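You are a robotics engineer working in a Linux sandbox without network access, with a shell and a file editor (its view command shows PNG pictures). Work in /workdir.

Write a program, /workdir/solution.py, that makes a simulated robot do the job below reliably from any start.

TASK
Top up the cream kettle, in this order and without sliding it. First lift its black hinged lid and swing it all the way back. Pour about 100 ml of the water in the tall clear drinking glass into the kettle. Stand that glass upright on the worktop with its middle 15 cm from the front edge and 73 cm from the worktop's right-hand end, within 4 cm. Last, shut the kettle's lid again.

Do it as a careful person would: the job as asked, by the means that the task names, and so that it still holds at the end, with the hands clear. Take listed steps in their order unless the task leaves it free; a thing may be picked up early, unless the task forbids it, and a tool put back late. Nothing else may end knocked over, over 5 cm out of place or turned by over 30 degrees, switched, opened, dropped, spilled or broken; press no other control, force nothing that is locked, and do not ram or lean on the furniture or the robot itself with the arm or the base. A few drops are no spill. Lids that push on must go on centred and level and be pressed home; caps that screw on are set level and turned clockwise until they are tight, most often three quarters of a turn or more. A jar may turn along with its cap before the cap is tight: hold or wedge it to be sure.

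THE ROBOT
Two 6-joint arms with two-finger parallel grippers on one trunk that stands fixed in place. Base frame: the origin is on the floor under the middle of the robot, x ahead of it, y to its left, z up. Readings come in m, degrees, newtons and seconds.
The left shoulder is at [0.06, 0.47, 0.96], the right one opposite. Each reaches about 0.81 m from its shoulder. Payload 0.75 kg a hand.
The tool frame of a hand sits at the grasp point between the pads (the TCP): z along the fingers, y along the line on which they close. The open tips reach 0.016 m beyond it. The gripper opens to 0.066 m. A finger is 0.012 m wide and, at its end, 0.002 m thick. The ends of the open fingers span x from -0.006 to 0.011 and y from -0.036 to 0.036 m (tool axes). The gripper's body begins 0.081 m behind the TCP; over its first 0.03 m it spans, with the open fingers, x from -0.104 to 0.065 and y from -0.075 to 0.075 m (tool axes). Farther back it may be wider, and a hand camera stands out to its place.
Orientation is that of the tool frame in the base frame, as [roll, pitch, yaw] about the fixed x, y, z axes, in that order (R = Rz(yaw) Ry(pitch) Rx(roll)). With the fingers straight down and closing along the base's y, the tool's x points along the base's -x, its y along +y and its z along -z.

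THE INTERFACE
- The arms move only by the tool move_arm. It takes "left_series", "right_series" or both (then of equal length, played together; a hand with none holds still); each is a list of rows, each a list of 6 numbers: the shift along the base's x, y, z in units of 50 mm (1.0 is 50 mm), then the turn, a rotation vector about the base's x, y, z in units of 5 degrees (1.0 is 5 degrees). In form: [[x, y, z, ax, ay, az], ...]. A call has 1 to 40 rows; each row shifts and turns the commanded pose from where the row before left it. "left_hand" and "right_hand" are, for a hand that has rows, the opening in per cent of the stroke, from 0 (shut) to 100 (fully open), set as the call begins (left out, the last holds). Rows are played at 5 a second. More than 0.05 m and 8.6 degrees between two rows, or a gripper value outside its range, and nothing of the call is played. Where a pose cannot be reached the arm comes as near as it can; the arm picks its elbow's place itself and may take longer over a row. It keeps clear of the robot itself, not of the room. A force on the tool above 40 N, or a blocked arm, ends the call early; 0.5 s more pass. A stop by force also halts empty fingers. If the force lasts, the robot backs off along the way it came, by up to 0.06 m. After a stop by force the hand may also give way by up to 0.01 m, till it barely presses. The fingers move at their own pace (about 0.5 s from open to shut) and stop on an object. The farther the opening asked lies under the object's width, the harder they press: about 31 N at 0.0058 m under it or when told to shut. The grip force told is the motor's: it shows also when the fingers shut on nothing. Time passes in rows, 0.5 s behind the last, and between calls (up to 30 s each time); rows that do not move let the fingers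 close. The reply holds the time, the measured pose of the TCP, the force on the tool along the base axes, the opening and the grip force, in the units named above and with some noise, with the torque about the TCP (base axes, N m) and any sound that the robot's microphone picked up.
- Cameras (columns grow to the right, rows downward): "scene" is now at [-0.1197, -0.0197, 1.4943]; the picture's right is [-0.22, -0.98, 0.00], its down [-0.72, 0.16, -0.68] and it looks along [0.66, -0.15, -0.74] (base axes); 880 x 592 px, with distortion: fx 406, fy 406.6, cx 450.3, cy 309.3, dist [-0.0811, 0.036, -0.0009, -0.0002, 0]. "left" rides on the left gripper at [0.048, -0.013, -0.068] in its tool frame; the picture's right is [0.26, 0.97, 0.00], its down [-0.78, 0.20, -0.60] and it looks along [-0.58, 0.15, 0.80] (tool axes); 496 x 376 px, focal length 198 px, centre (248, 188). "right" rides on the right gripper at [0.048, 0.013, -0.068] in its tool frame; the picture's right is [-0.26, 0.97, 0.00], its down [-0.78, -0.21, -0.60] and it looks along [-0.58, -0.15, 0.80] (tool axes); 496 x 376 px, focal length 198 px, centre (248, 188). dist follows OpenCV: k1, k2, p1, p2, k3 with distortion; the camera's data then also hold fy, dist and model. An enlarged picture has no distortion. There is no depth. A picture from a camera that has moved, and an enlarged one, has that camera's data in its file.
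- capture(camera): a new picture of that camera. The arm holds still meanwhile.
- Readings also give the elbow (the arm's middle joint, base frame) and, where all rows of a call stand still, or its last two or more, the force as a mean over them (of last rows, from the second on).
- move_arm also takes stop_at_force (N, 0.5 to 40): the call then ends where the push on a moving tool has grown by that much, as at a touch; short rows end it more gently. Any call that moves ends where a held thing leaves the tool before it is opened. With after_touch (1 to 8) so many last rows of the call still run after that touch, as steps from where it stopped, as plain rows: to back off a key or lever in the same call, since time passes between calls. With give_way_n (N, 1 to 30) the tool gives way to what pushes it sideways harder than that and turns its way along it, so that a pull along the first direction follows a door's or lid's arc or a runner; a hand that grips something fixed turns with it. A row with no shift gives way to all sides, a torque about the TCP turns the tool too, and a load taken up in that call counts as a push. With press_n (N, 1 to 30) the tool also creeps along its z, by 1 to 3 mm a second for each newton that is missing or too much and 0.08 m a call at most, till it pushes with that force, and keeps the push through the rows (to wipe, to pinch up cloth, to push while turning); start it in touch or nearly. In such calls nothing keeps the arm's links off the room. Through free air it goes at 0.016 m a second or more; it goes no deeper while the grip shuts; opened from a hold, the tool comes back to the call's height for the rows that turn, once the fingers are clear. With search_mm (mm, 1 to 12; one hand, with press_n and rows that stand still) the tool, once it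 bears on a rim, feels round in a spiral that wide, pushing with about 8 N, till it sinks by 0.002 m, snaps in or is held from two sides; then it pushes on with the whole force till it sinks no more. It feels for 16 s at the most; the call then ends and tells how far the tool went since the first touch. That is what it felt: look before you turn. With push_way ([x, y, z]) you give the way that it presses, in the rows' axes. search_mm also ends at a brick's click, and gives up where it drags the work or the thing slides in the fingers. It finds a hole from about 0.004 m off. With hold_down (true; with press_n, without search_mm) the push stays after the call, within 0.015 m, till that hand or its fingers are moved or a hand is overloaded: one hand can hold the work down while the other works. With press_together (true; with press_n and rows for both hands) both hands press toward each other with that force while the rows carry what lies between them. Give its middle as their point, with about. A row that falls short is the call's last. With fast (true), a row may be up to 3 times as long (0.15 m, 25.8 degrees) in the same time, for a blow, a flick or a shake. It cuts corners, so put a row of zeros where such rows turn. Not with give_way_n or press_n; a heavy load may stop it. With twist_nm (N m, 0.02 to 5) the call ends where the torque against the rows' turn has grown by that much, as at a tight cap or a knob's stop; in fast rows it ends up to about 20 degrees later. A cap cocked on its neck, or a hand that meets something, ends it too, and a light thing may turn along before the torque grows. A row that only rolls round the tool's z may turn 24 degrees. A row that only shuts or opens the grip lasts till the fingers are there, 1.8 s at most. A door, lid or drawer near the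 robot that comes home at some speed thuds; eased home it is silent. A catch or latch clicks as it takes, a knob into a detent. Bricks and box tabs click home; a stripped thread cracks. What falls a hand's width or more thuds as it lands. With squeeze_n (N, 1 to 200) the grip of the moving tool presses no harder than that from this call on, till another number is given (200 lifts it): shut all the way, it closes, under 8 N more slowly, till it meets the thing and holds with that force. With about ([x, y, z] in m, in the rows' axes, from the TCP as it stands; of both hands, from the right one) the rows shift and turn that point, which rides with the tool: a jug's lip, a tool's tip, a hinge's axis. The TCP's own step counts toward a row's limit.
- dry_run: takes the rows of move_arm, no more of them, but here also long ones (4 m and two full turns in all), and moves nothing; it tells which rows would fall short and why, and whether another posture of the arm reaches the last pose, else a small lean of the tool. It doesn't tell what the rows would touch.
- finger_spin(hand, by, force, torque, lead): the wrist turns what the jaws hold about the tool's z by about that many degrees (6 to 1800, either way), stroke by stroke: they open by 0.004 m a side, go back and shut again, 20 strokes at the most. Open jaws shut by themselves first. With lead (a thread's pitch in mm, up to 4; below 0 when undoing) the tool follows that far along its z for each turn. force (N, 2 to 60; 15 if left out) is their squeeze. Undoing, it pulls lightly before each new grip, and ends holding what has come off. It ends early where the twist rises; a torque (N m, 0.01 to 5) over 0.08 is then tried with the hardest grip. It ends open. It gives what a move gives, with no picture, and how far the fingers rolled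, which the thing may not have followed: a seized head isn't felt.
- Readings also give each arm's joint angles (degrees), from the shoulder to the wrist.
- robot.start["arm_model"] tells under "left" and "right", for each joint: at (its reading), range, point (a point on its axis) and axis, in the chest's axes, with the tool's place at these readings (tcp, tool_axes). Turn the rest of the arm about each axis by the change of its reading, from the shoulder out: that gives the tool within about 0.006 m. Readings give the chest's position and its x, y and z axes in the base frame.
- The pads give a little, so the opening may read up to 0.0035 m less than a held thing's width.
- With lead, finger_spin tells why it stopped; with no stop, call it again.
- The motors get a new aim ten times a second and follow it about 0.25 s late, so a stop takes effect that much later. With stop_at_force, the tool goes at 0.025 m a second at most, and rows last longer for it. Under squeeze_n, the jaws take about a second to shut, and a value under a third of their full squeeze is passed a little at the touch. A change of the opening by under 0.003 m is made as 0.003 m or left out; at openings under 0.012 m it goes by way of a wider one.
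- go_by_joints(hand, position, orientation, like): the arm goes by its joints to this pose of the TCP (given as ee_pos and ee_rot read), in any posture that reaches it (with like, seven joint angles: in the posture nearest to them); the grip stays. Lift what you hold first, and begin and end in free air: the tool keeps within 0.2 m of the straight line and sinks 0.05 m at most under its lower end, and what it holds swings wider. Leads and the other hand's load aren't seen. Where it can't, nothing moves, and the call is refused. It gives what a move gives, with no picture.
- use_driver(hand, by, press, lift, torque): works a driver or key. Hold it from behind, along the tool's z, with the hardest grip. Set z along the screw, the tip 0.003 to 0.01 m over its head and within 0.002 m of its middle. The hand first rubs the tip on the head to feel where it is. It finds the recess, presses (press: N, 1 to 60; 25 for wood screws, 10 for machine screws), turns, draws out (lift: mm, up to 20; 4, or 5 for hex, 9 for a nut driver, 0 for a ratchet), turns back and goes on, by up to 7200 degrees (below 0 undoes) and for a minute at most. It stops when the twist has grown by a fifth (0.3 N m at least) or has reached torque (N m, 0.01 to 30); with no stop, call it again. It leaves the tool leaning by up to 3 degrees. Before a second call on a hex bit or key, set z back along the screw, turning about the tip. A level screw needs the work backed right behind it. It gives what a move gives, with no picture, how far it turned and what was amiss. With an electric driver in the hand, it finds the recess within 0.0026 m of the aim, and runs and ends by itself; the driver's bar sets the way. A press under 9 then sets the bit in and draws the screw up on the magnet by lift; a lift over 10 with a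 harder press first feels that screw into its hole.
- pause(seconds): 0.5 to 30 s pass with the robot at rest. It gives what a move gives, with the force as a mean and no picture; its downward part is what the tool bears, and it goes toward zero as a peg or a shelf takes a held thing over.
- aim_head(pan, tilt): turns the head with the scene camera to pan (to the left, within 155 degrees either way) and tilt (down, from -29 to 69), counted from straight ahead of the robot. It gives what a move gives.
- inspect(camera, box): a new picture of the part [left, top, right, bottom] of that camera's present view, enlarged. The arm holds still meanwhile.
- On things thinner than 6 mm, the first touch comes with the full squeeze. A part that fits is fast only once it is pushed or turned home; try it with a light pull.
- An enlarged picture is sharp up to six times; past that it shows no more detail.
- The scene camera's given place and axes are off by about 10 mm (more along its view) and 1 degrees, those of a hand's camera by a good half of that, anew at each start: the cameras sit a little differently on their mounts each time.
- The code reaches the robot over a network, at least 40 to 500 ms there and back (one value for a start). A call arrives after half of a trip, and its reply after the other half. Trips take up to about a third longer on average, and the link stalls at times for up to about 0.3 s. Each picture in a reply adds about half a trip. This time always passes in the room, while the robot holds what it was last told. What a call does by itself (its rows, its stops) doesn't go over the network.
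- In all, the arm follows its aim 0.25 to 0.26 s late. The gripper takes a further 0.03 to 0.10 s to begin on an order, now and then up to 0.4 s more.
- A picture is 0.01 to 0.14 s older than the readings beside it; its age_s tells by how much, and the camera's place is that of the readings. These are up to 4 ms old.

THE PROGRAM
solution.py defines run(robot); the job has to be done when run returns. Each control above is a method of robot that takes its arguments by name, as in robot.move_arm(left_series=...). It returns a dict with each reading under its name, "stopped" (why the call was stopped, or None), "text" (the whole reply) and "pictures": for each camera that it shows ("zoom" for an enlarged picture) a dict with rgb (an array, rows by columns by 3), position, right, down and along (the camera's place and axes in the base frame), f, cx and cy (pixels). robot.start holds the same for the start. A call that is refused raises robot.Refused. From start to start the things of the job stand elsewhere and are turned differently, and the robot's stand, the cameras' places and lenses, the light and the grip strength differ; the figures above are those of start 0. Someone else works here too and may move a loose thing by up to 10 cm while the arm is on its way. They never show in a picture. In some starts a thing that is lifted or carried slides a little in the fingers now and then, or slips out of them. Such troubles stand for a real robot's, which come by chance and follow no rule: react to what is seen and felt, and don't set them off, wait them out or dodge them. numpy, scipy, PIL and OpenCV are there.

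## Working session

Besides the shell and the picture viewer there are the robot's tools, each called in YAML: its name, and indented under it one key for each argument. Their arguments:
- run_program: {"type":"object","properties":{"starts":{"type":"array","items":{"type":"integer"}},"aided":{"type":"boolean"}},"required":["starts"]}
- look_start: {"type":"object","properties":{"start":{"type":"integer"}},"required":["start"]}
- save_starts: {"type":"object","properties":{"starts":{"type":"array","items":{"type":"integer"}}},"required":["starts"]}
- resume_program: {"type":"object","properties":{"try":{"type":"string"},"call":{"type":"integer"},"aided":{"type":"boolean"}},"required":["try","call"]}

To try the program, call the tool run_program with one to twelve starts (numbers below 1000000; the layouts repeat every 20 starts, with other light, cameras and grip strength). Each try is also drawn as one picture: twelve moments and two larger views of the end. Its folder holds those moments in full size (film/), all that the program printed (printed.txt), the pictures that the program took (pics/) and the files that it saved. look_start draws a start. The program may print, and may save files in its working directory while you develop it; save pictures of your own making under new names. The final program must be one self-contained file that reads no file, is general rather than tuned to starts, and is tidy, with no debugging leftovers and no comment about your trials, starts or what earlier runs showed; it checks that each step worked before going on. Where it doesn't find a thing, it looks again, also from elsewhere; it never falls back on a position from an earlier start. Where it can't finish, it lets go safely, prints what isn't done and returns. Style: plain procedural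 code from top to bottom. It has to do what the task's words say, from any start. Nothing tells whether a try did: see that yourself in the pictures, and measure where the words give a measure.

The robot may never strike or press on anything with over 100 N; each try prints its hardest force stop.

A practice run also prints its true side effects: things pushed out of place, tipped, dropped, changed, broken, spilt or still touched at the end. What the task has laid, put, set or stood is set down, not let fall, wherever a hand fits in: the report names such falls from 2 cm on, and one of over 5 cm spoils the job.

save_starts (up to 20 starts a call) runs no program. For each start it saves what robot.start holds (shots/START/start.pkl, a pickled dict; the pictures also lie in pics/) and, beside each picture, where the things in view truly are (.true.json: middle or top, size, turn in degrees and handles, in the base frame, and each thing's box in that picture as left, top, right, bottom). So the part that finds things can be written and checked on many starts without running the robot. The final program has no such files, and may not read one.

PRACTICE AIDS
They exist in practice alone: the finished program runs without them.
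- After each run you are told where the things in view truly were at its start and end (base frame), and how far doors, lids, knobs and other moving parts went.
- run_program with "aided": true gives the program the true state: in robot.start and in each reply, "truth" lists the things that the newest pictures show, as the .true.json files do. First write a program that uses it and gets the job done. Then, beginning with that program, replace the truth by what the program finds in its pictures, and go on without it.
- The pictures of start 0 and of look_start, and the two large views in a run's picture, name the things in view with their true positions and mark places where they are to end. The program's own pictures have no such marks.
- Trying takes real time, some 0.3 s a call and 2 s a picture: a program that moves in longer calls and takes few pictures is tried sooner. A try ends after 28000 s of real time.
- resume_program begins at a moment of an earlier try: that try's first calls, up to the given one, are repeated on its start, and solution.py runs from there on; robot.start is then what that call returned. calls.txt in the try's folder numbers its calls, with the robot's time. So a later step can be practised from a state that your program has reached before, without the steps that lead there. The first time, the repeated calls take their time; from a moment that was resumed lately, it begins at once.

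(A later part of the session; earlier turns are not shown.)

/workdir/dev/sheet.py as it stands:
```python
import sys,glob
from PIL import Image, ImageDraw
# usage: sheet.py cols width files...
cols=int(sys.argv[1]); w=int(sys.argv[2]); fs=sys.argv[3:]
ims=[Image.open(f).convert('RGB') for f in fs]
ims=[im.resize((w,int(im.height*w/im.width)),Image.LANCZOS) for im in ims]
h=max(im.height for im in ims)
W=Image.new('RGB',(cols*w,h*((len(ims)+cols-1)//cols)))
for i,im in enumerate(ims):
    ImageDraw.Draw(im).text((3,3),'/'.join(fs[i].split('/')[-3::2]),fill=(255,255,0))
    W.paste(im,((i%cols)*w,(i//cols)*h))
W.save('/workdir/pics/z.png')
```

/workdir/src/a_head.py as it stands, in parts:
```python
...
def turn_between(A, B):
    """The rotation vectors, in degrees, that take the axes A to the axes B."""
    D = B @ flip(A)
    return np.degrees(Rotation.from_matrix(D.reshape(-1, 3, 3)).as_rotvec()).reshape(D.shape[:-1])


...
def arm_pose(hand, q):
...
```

```bash
cd /workdir; for s in 60 63 66 69 72 73 75 77; do echo == $s; grep -v -e mount -e corner -e ' glass ' runs/017_start$s/log.txt | cut -c1-230 | head -24; done
```

```text
== 60
[8] d01 kettle [ 0.4392 -0.0924  1.1045 67.9211  0.011   0.3339  0.    ] [(0.8784530386740331), (0.5330188679245284)]
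[13] d03 knob look left 82.0 0.18 [0.0291 0.0077 0.0223] [ 0.9755 -0.7577  0.2752] [  59.8   10.2   91.9 -126.1   29.4   27.1]
[14] d04 TROUBLE 1 the kettle is not where it was
[17] d05 recover
[21] d06 kettle [ 0.4392 -0.0924  1.1045 67.9041  0.0291  0.3474  0.    ] [(0.8839779005524862), (0.5330188679245284)]
[23] d07 knob look left 82.0 0.08 [0.0244 0.0064 0.0224] [-0.0199 -0.3011 -0.0455] [  60.2    9.4   91.2 -124.1   29.6   26. ]
[24] d08 TROUBLE 0 the kettle is not where it was
[27] d09 recover
[31] d10 kettle [ 0.4392 -0.0924  1.1045 67.901   0.0329  0.339   0.    ] [(0.8895027624309392), (0.5377358490566038)]
== 63
[14] d01 kettle [   0.5052   -0.052     1.1039 -164.9222    0.0992    0.3561    0.    ] [(0.7615894039735099), (0.49390243902439024)]
[19] d03 knob look right 82.0 0.44 [-0.0115  0.0101  0.006 ] [ 1.6844 -0.193   0.0004] [ 31.2  11.9 109.5 140.6  74.3 -28.8]
[20] d04 TROUBLE 0 the kettle is not where it was
[23] d05 recover
[28] d06 recover
[32] d07 kettle [   0.505    -0.0519    1.104  -164.9067    0.085     0.3391    0.    ] [(0.7549668874172185), (0.49390243902439024)]
[34] d08 knob look right 82.0 0.44 [-0.0106  0.0106  0.006 ] [ 1.3915  0.2132 -0.0024] [ 31.8  11.3 110.6 140.2  74.7 -29.6]
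[35] d09 TROUBLE 1 the kettle is not where it was
[38] d10 recover
[42] d11 kettle [   0.505    -0.0519    1.1041 -164.8934    0.0852    0.3313    0.    ] [(0.7549668874172185), (0.49390243902439024)]
== 66
[8] d01 kettle [ 0.4732 -0.0684  1.1035 21.195   0.1054  0.4519  0.    ] [(0.9215686274509803), (0.47802197802197804)]
[13] d03 knob look left 82.0 0.14 [-0.0081 -0.0278  0.0276] [0.974  1.9522 0.4212] [ 31.8  32.8  58.4 102.4  48.8 161.3]
[14] d04 TROUBLE 0 the kettle is not where it was
[17] d05 recover
[21] d06 kettle [ 0.4732 -0.0684  1.1035 21.2002  0.0978  0.454   0.    ] [(0.9150326797385621), (0.4972375690607735)]
[23] d07 knob look left 82.0 0.14 [ 0.0019 -0.0146  0.0216] [ 0.2889 -0.7936 -0.5451] [ 32.3  31.9  60.6 103.2  48.8 159.3]
[24] d08 TROUBLE 1 the kettle is not where it was
[27] d09 recover
[31] d10 kettle [ 0.4733 -0.0684  1.1034 21.1849  0.1101  0.4523  0.    ] [(0.9281045751633987), (0.4835164835164835)]
== 69
[8] d01 kettle [ 0.3504 -0.1234  1.1056 19.0231  0.0796  0.1937  0.    ] [(0.9074074074074074), (0.5459459459459459)]
[13] d03 knob look left 82.0 0.0 [-0.      0.      0.0001] [0.0009 0.0014 0.    ] [ 43.6  26.4  72.1 -65.8 -49.6 -35.4]
[14] d04 TROUBLE 1 the kettle is not where it was
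[17] d05 recover
[21] d06 kettle [ 0.3504 -0.1234  1.1056 19.0223  0.0802  0.1946  0.    ] [(0.9074074074074074), (0.5351351351351351)]
[23] d07 knob look left 82.0 0.08 [-0.0043  0.0225 -0.0071] [-0.1799 -0.1273  0.0016] [ 44.4  25.5  73.6 -65.1 -49.2 -36. ]
[24] d08 TROUBLE 0 the kettle is not where it was
[27] d09 recover
[31] d10 kettle [ 0.3504 -0.1234  1.1056 19.0289  0.0788  0.1936  0.    ] [(0.9074074074074074), (0.5483870967741935)]
== 72
[8] d01 kettle [ 0.4897 -0.0898  1.1042 79.6689  0.0927  0.3769  0.    ] [(0.8518518518518519), (0.5330188679245284)]
[13] d03 knob look left 82.0 0.04 [ 0.0011  0.0006 -0.0022] [ 0.0267 -0.0584 -0.0025] [  56.9   20.5   89.5 -146.    47.8   40. ]
[14] d04 TROUBLE 1 the kettle is not where it was
[17] d05 recover
[21] d06 kettle [ 0.4897 -0.0898  1.1042 79.643   0.0927  0.3828  0.    ] [(0.8465608465608465), (0.5330188679245284)]
[23] d07 knob look left 82.0 0.14 [-0.0178  0.0076 -0.0183] [ 0.6228 -0.5402  0.0005] [  56.9   19.1   89.3 -145.6   47.1   40.3]
[24] d08 TROUBLE 0 the kettle is not where it was
[27] d09 recover
[31] d10 kettle [ 0.4897 -0.0899  1.1042 79.6324  0.0957  0.3874  0.    ] [(0.8465608465608465), (0.5330188679245284)]
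== 73
[8] d01 kettle [   0.4558    0.0468    1.1047 -155.975     0.0609    0.2613    0.    ] [(0.7152317880794702), (0.4573170731707317)]
[13] d03 knob look left 82.0 0.674 [-0.0079 -0.002   0.0066] [-1.6015 -1.3787 -2.0719] [ 58.8  -2.7  84.3 -18.8  34.3 110.3]
[15] d04 knob look left 68.333 0.705 [-0.0047 -0.0009  0.01  ] [-2.2708 -2.024  -0.9002] [51.3 -1.7 80.   7.  37.8 97.3]
[17] d05 knob look left 54.667 0.732 [-0.0034  0.0005  0.0107] [-2.7654 -2.6837 -0.6529] [44.2  1.2 75.3 22.6 43.8 94. ]
[19] d06 knob look left 41.0 0.89 [-0.0015  0.0021  0.0117] [-3.288  -2.9528  0.2152] [37.6  4.5 73.1 38.3 49.3 91.7]
[21] d07 knob look left 27.333 0.767 [0.0007 0.0027 0.0127] [-3.1562 -2.8832  0.868 ] [32.   8.  71.9 50.7 54.7 92.8]
[23] d08 knob look left 13.667 0.744 [0.0024 0.0037 0.0126] [-3.2908 -3.2313  1.6796] [28.1 11.8 72.  60.4 59.1 94.9]
[25] d09 knob look left 0.0 0.763 [0.0047 0.0048 0.0124] [-3.2154 -3.2033  2.2159] [25.1 15.  73.9 70.6 62.6 96.8]
[27] knob grip 0.022 [-2.3529 -0.8886 -0.0006] [-88.9159  20.       0.002 ]
[43] d10 swung 0.021 in [ 0 -1  0  1  1  0  0  0  1  0  1  1  1  1  2] side [1 1 1 1 1 1 1 0 0 0 0 0 0 0 0] on [-3 -5  0  0  0  0  0 -1  0  0  0  0  0 -1  0]
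[48] d11 kettle [   0.4551    0.0472    1.1047 -155.7313   -0.0306    0.0405   80.8326] [(0.4900662251655629), (0.7317073170731707)]
[48] RESULT 0 open lid 81 moved [ 0.4 -0.7] 0.244
[52] d12 kettle check [-0.0005 -0.0001 -0.0008  0.0702  0.0344  0.0523 -0.1968] 0.473 0.119
[53] shut left [-31.9338  28.       0.    ] ['heard: click']
[57] d13 kettle [   0.4557    0.0471    1.1048 -155.8005    0.0356    0.2664    0.    ] [(0.7218543046357616), (0.4695121951219512)]
[57] RESULT 0 shut lid 0 moved [ 0.  -0.3] 0.174
[60] d14 knob look left 82.0 0.698 [-0.0075 -0.0028  0.0061] [-1.5237 -1.2976 -1.8704] [ 58.9  -3.1  84.2 -18.1  34.8 109.3]
[62] d15 knob look left 68.333 0.71 [-0.0048 -0.001   0.0096] [-2.25   -2.0522 -1.0742] [51.4 -1.4 79.6  5.8 38.1 98. ]
[64] d16 knob look left 54.667 0.785 [-0.0036  0.0003  0.0108] [-2.6815 -2.7263 -0.6052] [44.1  1.4 75.  23.1 44.1 93.9]
[66] d17 knob look left 41.0 0.858 [-0.0008  0.0019  0.0121] [-3.2397 -2.7069  0.1812] [37.8  4.4 73.  37.3 49.4 92.4]
[68] d18 knob look left 27.333 0.795 [0.0007 0.0027 0.0127] [-3.199  -2.9877  0.8442] [32.   8.1 71.8 50.8 54.8 92.8]
[70] d19 knob look left 13.667 0.752 [0.0025 0.0035 0.0126] [-3.2372 -3.244   1.6406] [28.1 12.  71.7 60.2 59.4 95.5]
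[72] d20 knob look left 0.0 0.772 [0.0052 0.0048 0.0123] [-3.1761 -3.1968  2.3474] [25.  14.7 74.5 71.  62.5 96.1]
[75] knob grip 0.021 [ 2.0596 -1.2881  1.1262] [-88.9061  20.       0.002 ]
== 75
[8] d01 kettle [  0.5321  -0.0174   1.1056 104.9149   0.0269   0.2556   0.    ] [(0.8344370860927153), (0.4918032786885246)]
[13] d03 knob look left 82.0 0.36 [-0.0147 -0.0023 -0.0008] [-1.0009  1.2066 -0.0143] [  57.7   28.1   88.  -139.7   77.5   24.9]
[14] d04 TROUBLE 1 the kettle is not where it was
[17] d05 recover
[21] d06 kettle [  0.532   -0.0174   1.1057 104.9659   0.0293   0.2554   0.    ] [(0.8609271523178808), (0.4972677595628415)]
[23] d07 knob look left 82.0 0.36 [-0.015  -0.0023 -0.0003] [-0.8797  1.1906 -0.0119] [  58.    27.7   88.  -139.7   77.8   24.9]
[24] d08 TROUBLE 0 the kettle is not where it was
[27] d09 recover
[31] d10 kettle [  0.5321  -0.0174   1.1056 104.9929   0.0307   0.253    0.    ] [(0.8609271523178808), (0.5027624309392266)]
== 77
[8] d01 kettle [  0.5556  -0.0747   1.105  135.2058   0.0292   0.2874   0.    ] [(0.7682119205298014), (0.5248618784530387)]
[13] d03 knob look right 82.0 0.46 [-0.0014 -0.0122  0.0016] [ 1.1511  0.7782 -0.0047] [ 58.7  23.1  90.   40.5 -64.1  68.5]
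[15] d04 knob look right 68.333 0.52 [-0.0013 -0.0122  0.0014] [1.8093 1.0964 0.0162] [ 58.   20.1  88.5  52.6 -58.9  71.5]
[17] d05 knob look right 54.667 0.68 [-0.0022 -0.0105  0.0005] [1.3319 0.9397 0.0239] [ 57.9  18.   85.2  65.5 -55.2  72.6]
[19] d06 knob look right 41.0 0.765 [-0.0019 -0.007  -0.0004] [ 0.9912  1.0955 -2.72  ] [ 56.9  16.5  82.5  78.1 -51.2  72.1]
[21] d07 knob look right 27.333 0.768 [-0.0027 -0.0068 -0.0012] [ 0.8268  1.6358 -2.3371] [ 56.3  17.   75.5  93.5 -52.1  68.8]
[23] d08 knob look right 13.667 0.811 [-0.0035 -0.0064 -0.0012] [ 0.6513  1.8011 -2.1824] [ 53.3  16.9  74.7 108.2 -47.8  67.7]
[25] d09 knob look right 0.0 0.782 [-0.0045 -0.0057 -0.0014] [ 0.4722  1.8161 -1.854 ] [ 50.4  16.4  72.5 123.  -45.6  65.2]
[30] knob grip 0.022 [-0.2437  2.6469  1.1135] [12.5808 20.      0.002 ]
[45] STOPPED move_arm stopped in row 3 (right hand): the held thing left the tool; the commanded pose is now the measured one
[46] d10 TROUBLE 0 the right arm was stopped: stopped in row 3 (right hand): the held thing left the tool; the commanded pose is now the measured one
[49] d11 recover
[53] d12 kettle [  0.5483  -0.0772   1.1053 139.9569   0.0866   0.2707   0.    ] [(0.7549668874172185), (0.572289156626506)]
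[55] d13 knob look right 82.0 0.38 [-0.0007 -0.0117  0.002 ] [1.1445 0.8349 0.0029] [ 56.6  18.2  96.6  33.7 -61.9  75.9]
[56] d14 TROUBLE 1 the kettle is not where it was
[59] d15 recover
[63] d16 kettle [  0.5484  -0.0772   1.1052 139.9281   0.0771   0.2781   0.    ] [(0.7615894039735099), (0.5843373493975904)]
```

```bash
cd /workdir; python3 dev/sheet.py 4 400 runs/017_start{60,63,66,69,72,75}/d03_*.jpg runs/017_start77/d0[3-9]*.jpg runs/017_start73/d0[359]*.jpg; tail -8 runs/017_start73/log.txt | cut -c1-250; cat runs/017_start77/moves.txt | cut -c1-200 | sed -n 8,30p
```

```text
[75] knob grip 0.021 [ 2.0596 -1.2881  1.1262] [-88.9061  20.       0.002 ]
[91] d21 swung 0.021 in [-1 -1  1  0 -1  1  1  1  1  1  1  1  1  2  2] side [ 0  1  1  1 -1  0  1  1  1  0  1  1  0  0  0] on [-3 -6  0 -2 -4  1  1  0  0  0 -1 -1  0  0 -1]
[96] d22 kettle [   0.4555    0.049     1.1051 -155.0211   -0.0061    0.0556   81.0172] [(0.45695364238410596), (0.725609756097561)]
[96] RESULT 1 open lid 81 moved [-0.6 -1.8] 0.779
[100] d23 kettle check [-0.0004 -0.0004 -0.0007 -0.0433  0.1401  0.1005  0.199 ] 0.46 0.357
[101] shut left [-21.7906  28.       0.    ] ['heard: click']
[105] d24 kettle [   0.4566    0.0488    1.1046 -155.0985    0.0428    0.2976    0.    ] [(0.7483443708609272), (0.47560975609756095)]
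[105] RESULT 1 shut lid 0 moved [-1.6 -1.2] 0.702
[26] right d 48 err [-2.6 -2.5  6.3] q [48. 21. 71.] dq [-2.9  5.7 -2.  -1.8  5.4  2.4] qerr [ 0.11 -0.8   0.16  0.15 -0.5   0.06] F 18 spare 79
[27] right d 7 err [ 1.  -0.8  3.4] q [47. 22. 70.] dq [-0.1  0.8 -0.2 -0.1  0.5 -0.1] qerr [-0.21 -0.24  0.04 -0.25  0.54  0.32] F 5 spare 79
[28] right d 4 err [-0.2  0.7 -2.9] q [48. 22. 71.] dq [ 0.2  0.2 -0.   0.2 -0.5 -0.3] qerr [ 0.05  0.14  0.21 -0.07  0.08  0.24] F 15 spare 79
[29] right d 3 err [-0.2 -0.  -2.1] q [48. 22. 70.] dq [-0.  -0.1 -0.2  0.1 -0.1 -0.2] qerr [ 0.08  0.14  0.04 -0.07 -0.28 -0.17] F 6 spare 79
[31] right d 3 err [ 0.8 -0.5 -3.4] q [47. 22. 71.] dq [ 0.2 -0.2  0.6 -2.5  0.3  0.8] qerr [-0.13  0.11  0.36 -0.16  0.28  0.35] F 17 spare 80
[32] right d 7 err [-0.   0.4  0. ] q [48. 22. 71.] dq [ 0.6 -0.  -0.2 -2.6 -0.8  0. ] qerr [ 0.04  0.04  0.02 -0.25  0.04 -0.06] F 10 spare 81
[33] right d 5 err [-0.4 -0.4 -0.4] q [49. 22. 72.] dq [ 0.6  0.1  0.2 -3.6 -0.7  0.6] qerr [-0.   -0.14  0.28 -0.15  0.11  0.2 ] F 9 spare 81
[34] right d 7 err [-0.1  0.2 -1. ] q [49. 22. 72.] dq [ 0.9  0.3  0.1 -5.2 -1.1  0.4] qerr [-0.17 -0.22  0.32  0.54  0.68 -0.04] F 6 spare 82
[35] right d 9 err [-2.  2.  2.] q [51. 22. 72.] dq [ 1.2  0.4  0.3 -7.  -2.   0.7] qerr [ 0.23 -0.19  0.05 -0.13  0.18 -0.14] F 6 spare 84
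[36] right d 5 err [-1.7  0.8 -0.5] q [52. 23. 73.] dq [ 0.7  0.4  0.7 -6.2 -1.5  0.6] qerr [ 0.17 -0.16  0.35 -0.2  -0.    0.14] F 7 spare 86
[37] right d 8 err [ 0.1  0.8 -1.3] q [52. 23. 74.] dq [ 0.7  0.4  0.5 -6.  -1.4  0.2] qerr [ 0.05  0.17 -0.1   0.13 -0.02  0.05] F 5 spare 88
[38] right d 9 err [ 1.1  0.4 -2.1] q [53. 23. 75.] dq [ 0.7  0.1  1.1 -6.2 -1.4  0.1] qerr [-0.14  0.16  0.08 -0.16  0.32  0.06] F 8 spare 91
[39] right d 10 err [-0.5  1.5 -1.7] q [54. 24. 76.] dq [ 0.8  0.2  1.  -5.8 -1.8 -0. ] qerr [ 0.08  0.07  0.08  0.05  0.21 -0.12] F 5 spare 94
[40] right d 8 err [ 0.2  0.9 -2.8] q [54. 24. 77.] dq [ 0.5  0.3  1.1 -5.9 -1.7 -0. ] qerr [0.03 0.15 0.03 0.3  0.17 0.09] F 6 spare 97
[41] right d 9 err [-0.   0.5 -2.5] q [55. 24. 79.] dq [ 0.4  0.2  1.2 -6.  -1.7 -0.4] qerr [-0.04 -0.01  0.36 -0.19  0.25  0.04] F 4 spare 101
[42] right d 9 err [ 2.2 -0.6 -0.8] q [55. 25. 79.] dq [ 0.3  0.4  0.9 -5.4 -1.8 -0.5] qerr [-0.28  0.07 -0.1  -0.    0.46  0.29] F 5 spare 104
[43] right d 10 err [ 0.  -1.9  1.1] q [55. 25. 81.] dq [ 0.4  0.3  1.4 -5.4 -2.  -1. ] qerr [-0.14 -0.2   0.31 -0.39 -0.21  0.26] F 2 spare 108
[44] right d 9 err [ 1.  -0.9  2.4] q [55. 25. 82.] dq [ 0.2  0.6  1.  -5.  -1.4 -1.1] qerr [-0.12 -0.12 -0.31  0.26  0.28 -0.1 ] F 2 spare 112
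[48] right d 61 err [1.  0.9 4.1] q [60. 17. 93.] dq [ 5.4 -8.5 11.3  2.5 -5.7 -1.5] qerr [-0.1   0.15 -0.76 -0.19  0.14  0.24] F 18 spare 151
[50] right d 10 err [-0.9  0.  -0.4] q [60. 16. 92.] dq [ 0.  -0.6 -1.1  0.7  1.1 -1.4] qerr [ 0.11 -0.2   0.2   0.26  0.17 -0.08] F 9 spare 144
[51] right d 620 err [15.9 -7.1 18.7] q [  2. -36. 104.] dq [-55.5 -56.3  17.7  -0.    0.1  -0.1] qerr [-3.13  4.14 -5.9   0.73  3.07  0.57] F 12 spare 211
[54] right d 653 err [-3.1 -3.6  3.5] q [57. 18. 97.] dq [ 54.9  55.   -8.7 -15.3  -2.8   9.6] qerr [-0.16 -0.99  1.13 -0.94 -0.2   0.69] F 15 spare 156
[58] right d 61 err [ 1.3  3.3 -3.5] q [ 62.  10. 107.] dq [ 5.1 -9.  11.2  3.4 -4.4 -2.8] qerr [ 0.22  0.68 -0.58  0.64  0.16 -0.49] F 17 spare 202
```

View /workdir/pics/z.png

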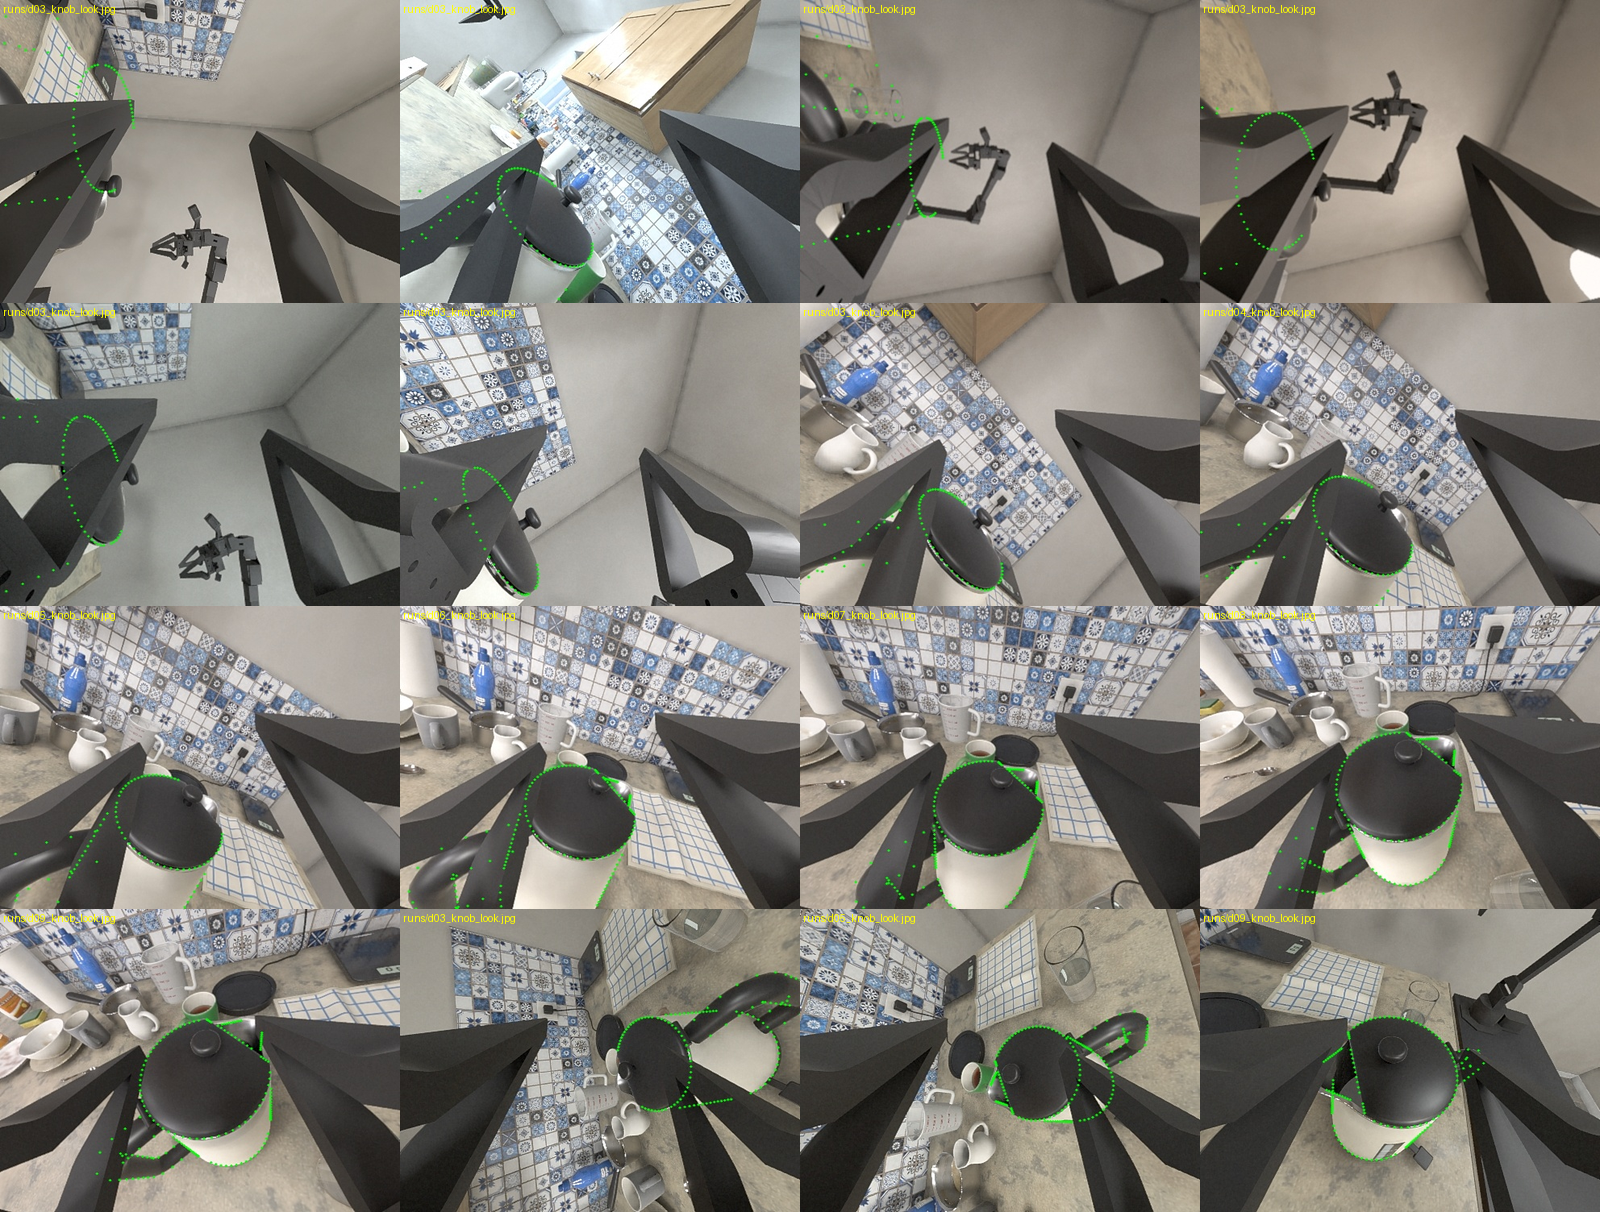

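```bash
cd /workdir; cat > dev/b1.py <<'EOF'
exec(open('/workdir/dev/lib.py').read())
import re
def looks(run):
    out=[]
    for l in open(f'/workdir/runs/{run}/log.txt'):
        if 'knob look' in l:
            w=l.split(); hand=w[4]; ang=float(w[5]); sh=float(w[6])
            v=[np.array(x.split(),float) for x in re.findall(r'\[([^\]]*)\]',l)[1:]]
            out.append((hand,ang,sh,*v))
    return out
def predict(hand,q,x):
    p0,R0=arm_pose(hand,q); p,R=arm_pose(hand,q+x[:6])
    return p0-p+x[6:9]/1000, turn_between(R,R0)+x[9:12]
for run in ('017_start73','017_start77'):
    L=looks(run)[:7]
    for use in (range(7),[6],[6,4],[6,5,4,3],[6,3]):
        def res(x):
            r=[x[:6]/1.5,x[6:9]/4,x[9:12]/.7]
            for i in use:
                hand,ang,sh,off,t,q=L[i]
                o,tt=predict(hand,q,x); r+= [(o-off)*1000/.5,(tt-t)/.3*([1,1,1] if sh>.7 else [1,1,.1])]
            return np.concatenate(r)
        x=least_squares(res,np.zeros(12)).x
        print(run,list(use),x.round(2))
        print('   ',' '.join(str(((predict(h,q,x)[0]-off)*1000).round(1)) for h,a,s,off,t,q in L))
        if len(use)==7: print('   ',' '.join(str(((predict(h,q,x)[1]-t)).round(1)) for h,a,s,off,t,q in L))
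EOF
python3 dev/b1.py
```

```text
017_start73 [0, 1, 2, 3, 4, 5, 6] [ 0.71 -0.09  0.15 -3.29  2.61  3.21 -7.94  3.33  0.69  0.07 -0.67  0.2 ]
    [ 0.3  0.1 -0.2] [-0.4  0.5 -0.2] [ 0.1 -0.   0.5] [ 0.4 -0.4  0.5] [ 0.   0.  -0.1] [ 0.1 -0.1 -0.1] [-0.3 -0.1 -0.4]
    [-0.1  0.   0.2] [-0.1 -0.1 -0.1] [0.  0.2 0.2] [0.2 0.1 0. ] [-0.1 -0.2  0. ] [-0.   0.1 -0.2] [-0.   0.   0.1]
017_start73 [6] [ 0.6   0.83  0.43 -1.49  1.78  1.61 -2.2   0.88 -3.44 -0.95 -0.53  0.38]
    [6.1 4.  5.3] [4.3 4.  3.5] [3.8 3.1 3.2] [3.  2.  2.3] [1.8 1.7 1. ] [1.2 0.8 0.6] [ 0.  -0.   0.1]
017_start73 [6, 4] [ 0.65  0.4   0.3  -2.84  1.99  2.54 -4.23  2.17 -2.74 -0.09 -0.62  0.39]
    [3.2 2.2 0.6] [1.7 2.1 0.1] [1.5 1.2 0.7] [1.1 0.3 0.6] [0.4 0.4 0. ] [ 0.3 -0.1  0.1] [-0.3 -0.4  0. ]
017_start73 [6, 5, 4, 3] [ 0.57  0.47 -0.09 -3.29  2.44  2.76 -4.38  3.07 -2.47  0.2  -0.84  0.29]
    [ 1.4  1.8 -0.7] [ 0.3  1.8 -0.7] [0.4 0.9 0.1] [0.4 0.1 0.3] [-0.   0.3 -0.2] [ 0.  -0.1  0. ] [-0.3 -0.3 -0.1]
017_start73 [6, 3] [ 0.55  0.51 -0.11 -3.28  2.43  2.73 -4.06  3.13 -2.72  0.13 -0.86  0.25]
    [ 1.5  2.  -0.8] [ 0.3  2.  -0.8] [0.4 1.1 0. ] [0.4 0.2 0.2] [-0.1  0.3 -0.2] [ 0.  -0.1 -0. ] [-0.4 -0.3 -0.1]
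017_start77 [0, 1, 2, 3, 4, 5, 6] [ -0.5   -0.68   1.26  -2.14   1.     0.35  -1.76 -10.96   1.63  -0.37   0.16  -1.67]
    [0.7 0.8 0.6] [ 0.2  1.5 -0.1] [ 0.5  0.6 -0.2] [-0.3 -2.   0.1] [-0.5 -1.  -0.3] [-0.4 -0.1 -0.3] [-0.   0.4  0.1]
    [ 0.2  0.  -2.8] [-0.5 -0.2 -2.7] [-0.2  0.2 -2.6] [0.  0.2 0.2] [ 0.1 -0.1  0.1] [ 0.1 -0.2  0.1] [ 0.3 -0.1 -0. ]
017_start77 [6] [-0.07  0.53 -0.44 -1.01  1.65 -0.54 -1.57 -0.    0.88 -0.06  0.36 -0.3 ]
    [-0.9  4.6  3.6] [-1.   4.4  2.8] [-0.1  2.6  2.4] [-0.6 -0.7  2.2] [-0.4 -0.5  1.4] [-0.2 -0.2  0.6] [ 0.  0. -0.]
017_start77 [6, 4] [ 0.29  0.53 -0.52 -1.37  1.01 -0.06 -3.4   0.83  1.31  0.01  0.41 -0.77]
    [0.9 3.8 1.2] [0.3 3.8 0.4] [0.7 2.3 0.3] [-0.1 -0.8  0.4] [-0.1 -0.2  0.2] [-0.1  0.  -0.1] [ 0.1  0.2 -0.2]
017_start77 [6, 5, 4, 3] [ 0.42  0.47 -0.47 -1.26  0.95  0.18 -4.41  1.59  1.17  0.32  0.5  -0.88]
    [0.9 4.3 0.8] [0.2 4.2 0.2] [0.7 2.7 0.1] [-0.1 -0.5  0.3] [-0.  -0.   0.1] [-0.   0.2 -0.2] [ 0.2  0.3 -0.2]
017_start77 [6, 3] [ 0.4   0.46 -0.46 -1.25  0.96  0.16 -4.32  1.52  1.09  0.27  0.39 -0.88]
    [0.8 4.4 0.8] [0.2 4.3 0.1] [0.6 2.8 0.1] [-0.1 -0.4  0.3] [-0.1  0.1  0.1] [-0.   0.2 -0.2] [ 0.2  0.3 -0.3]
```

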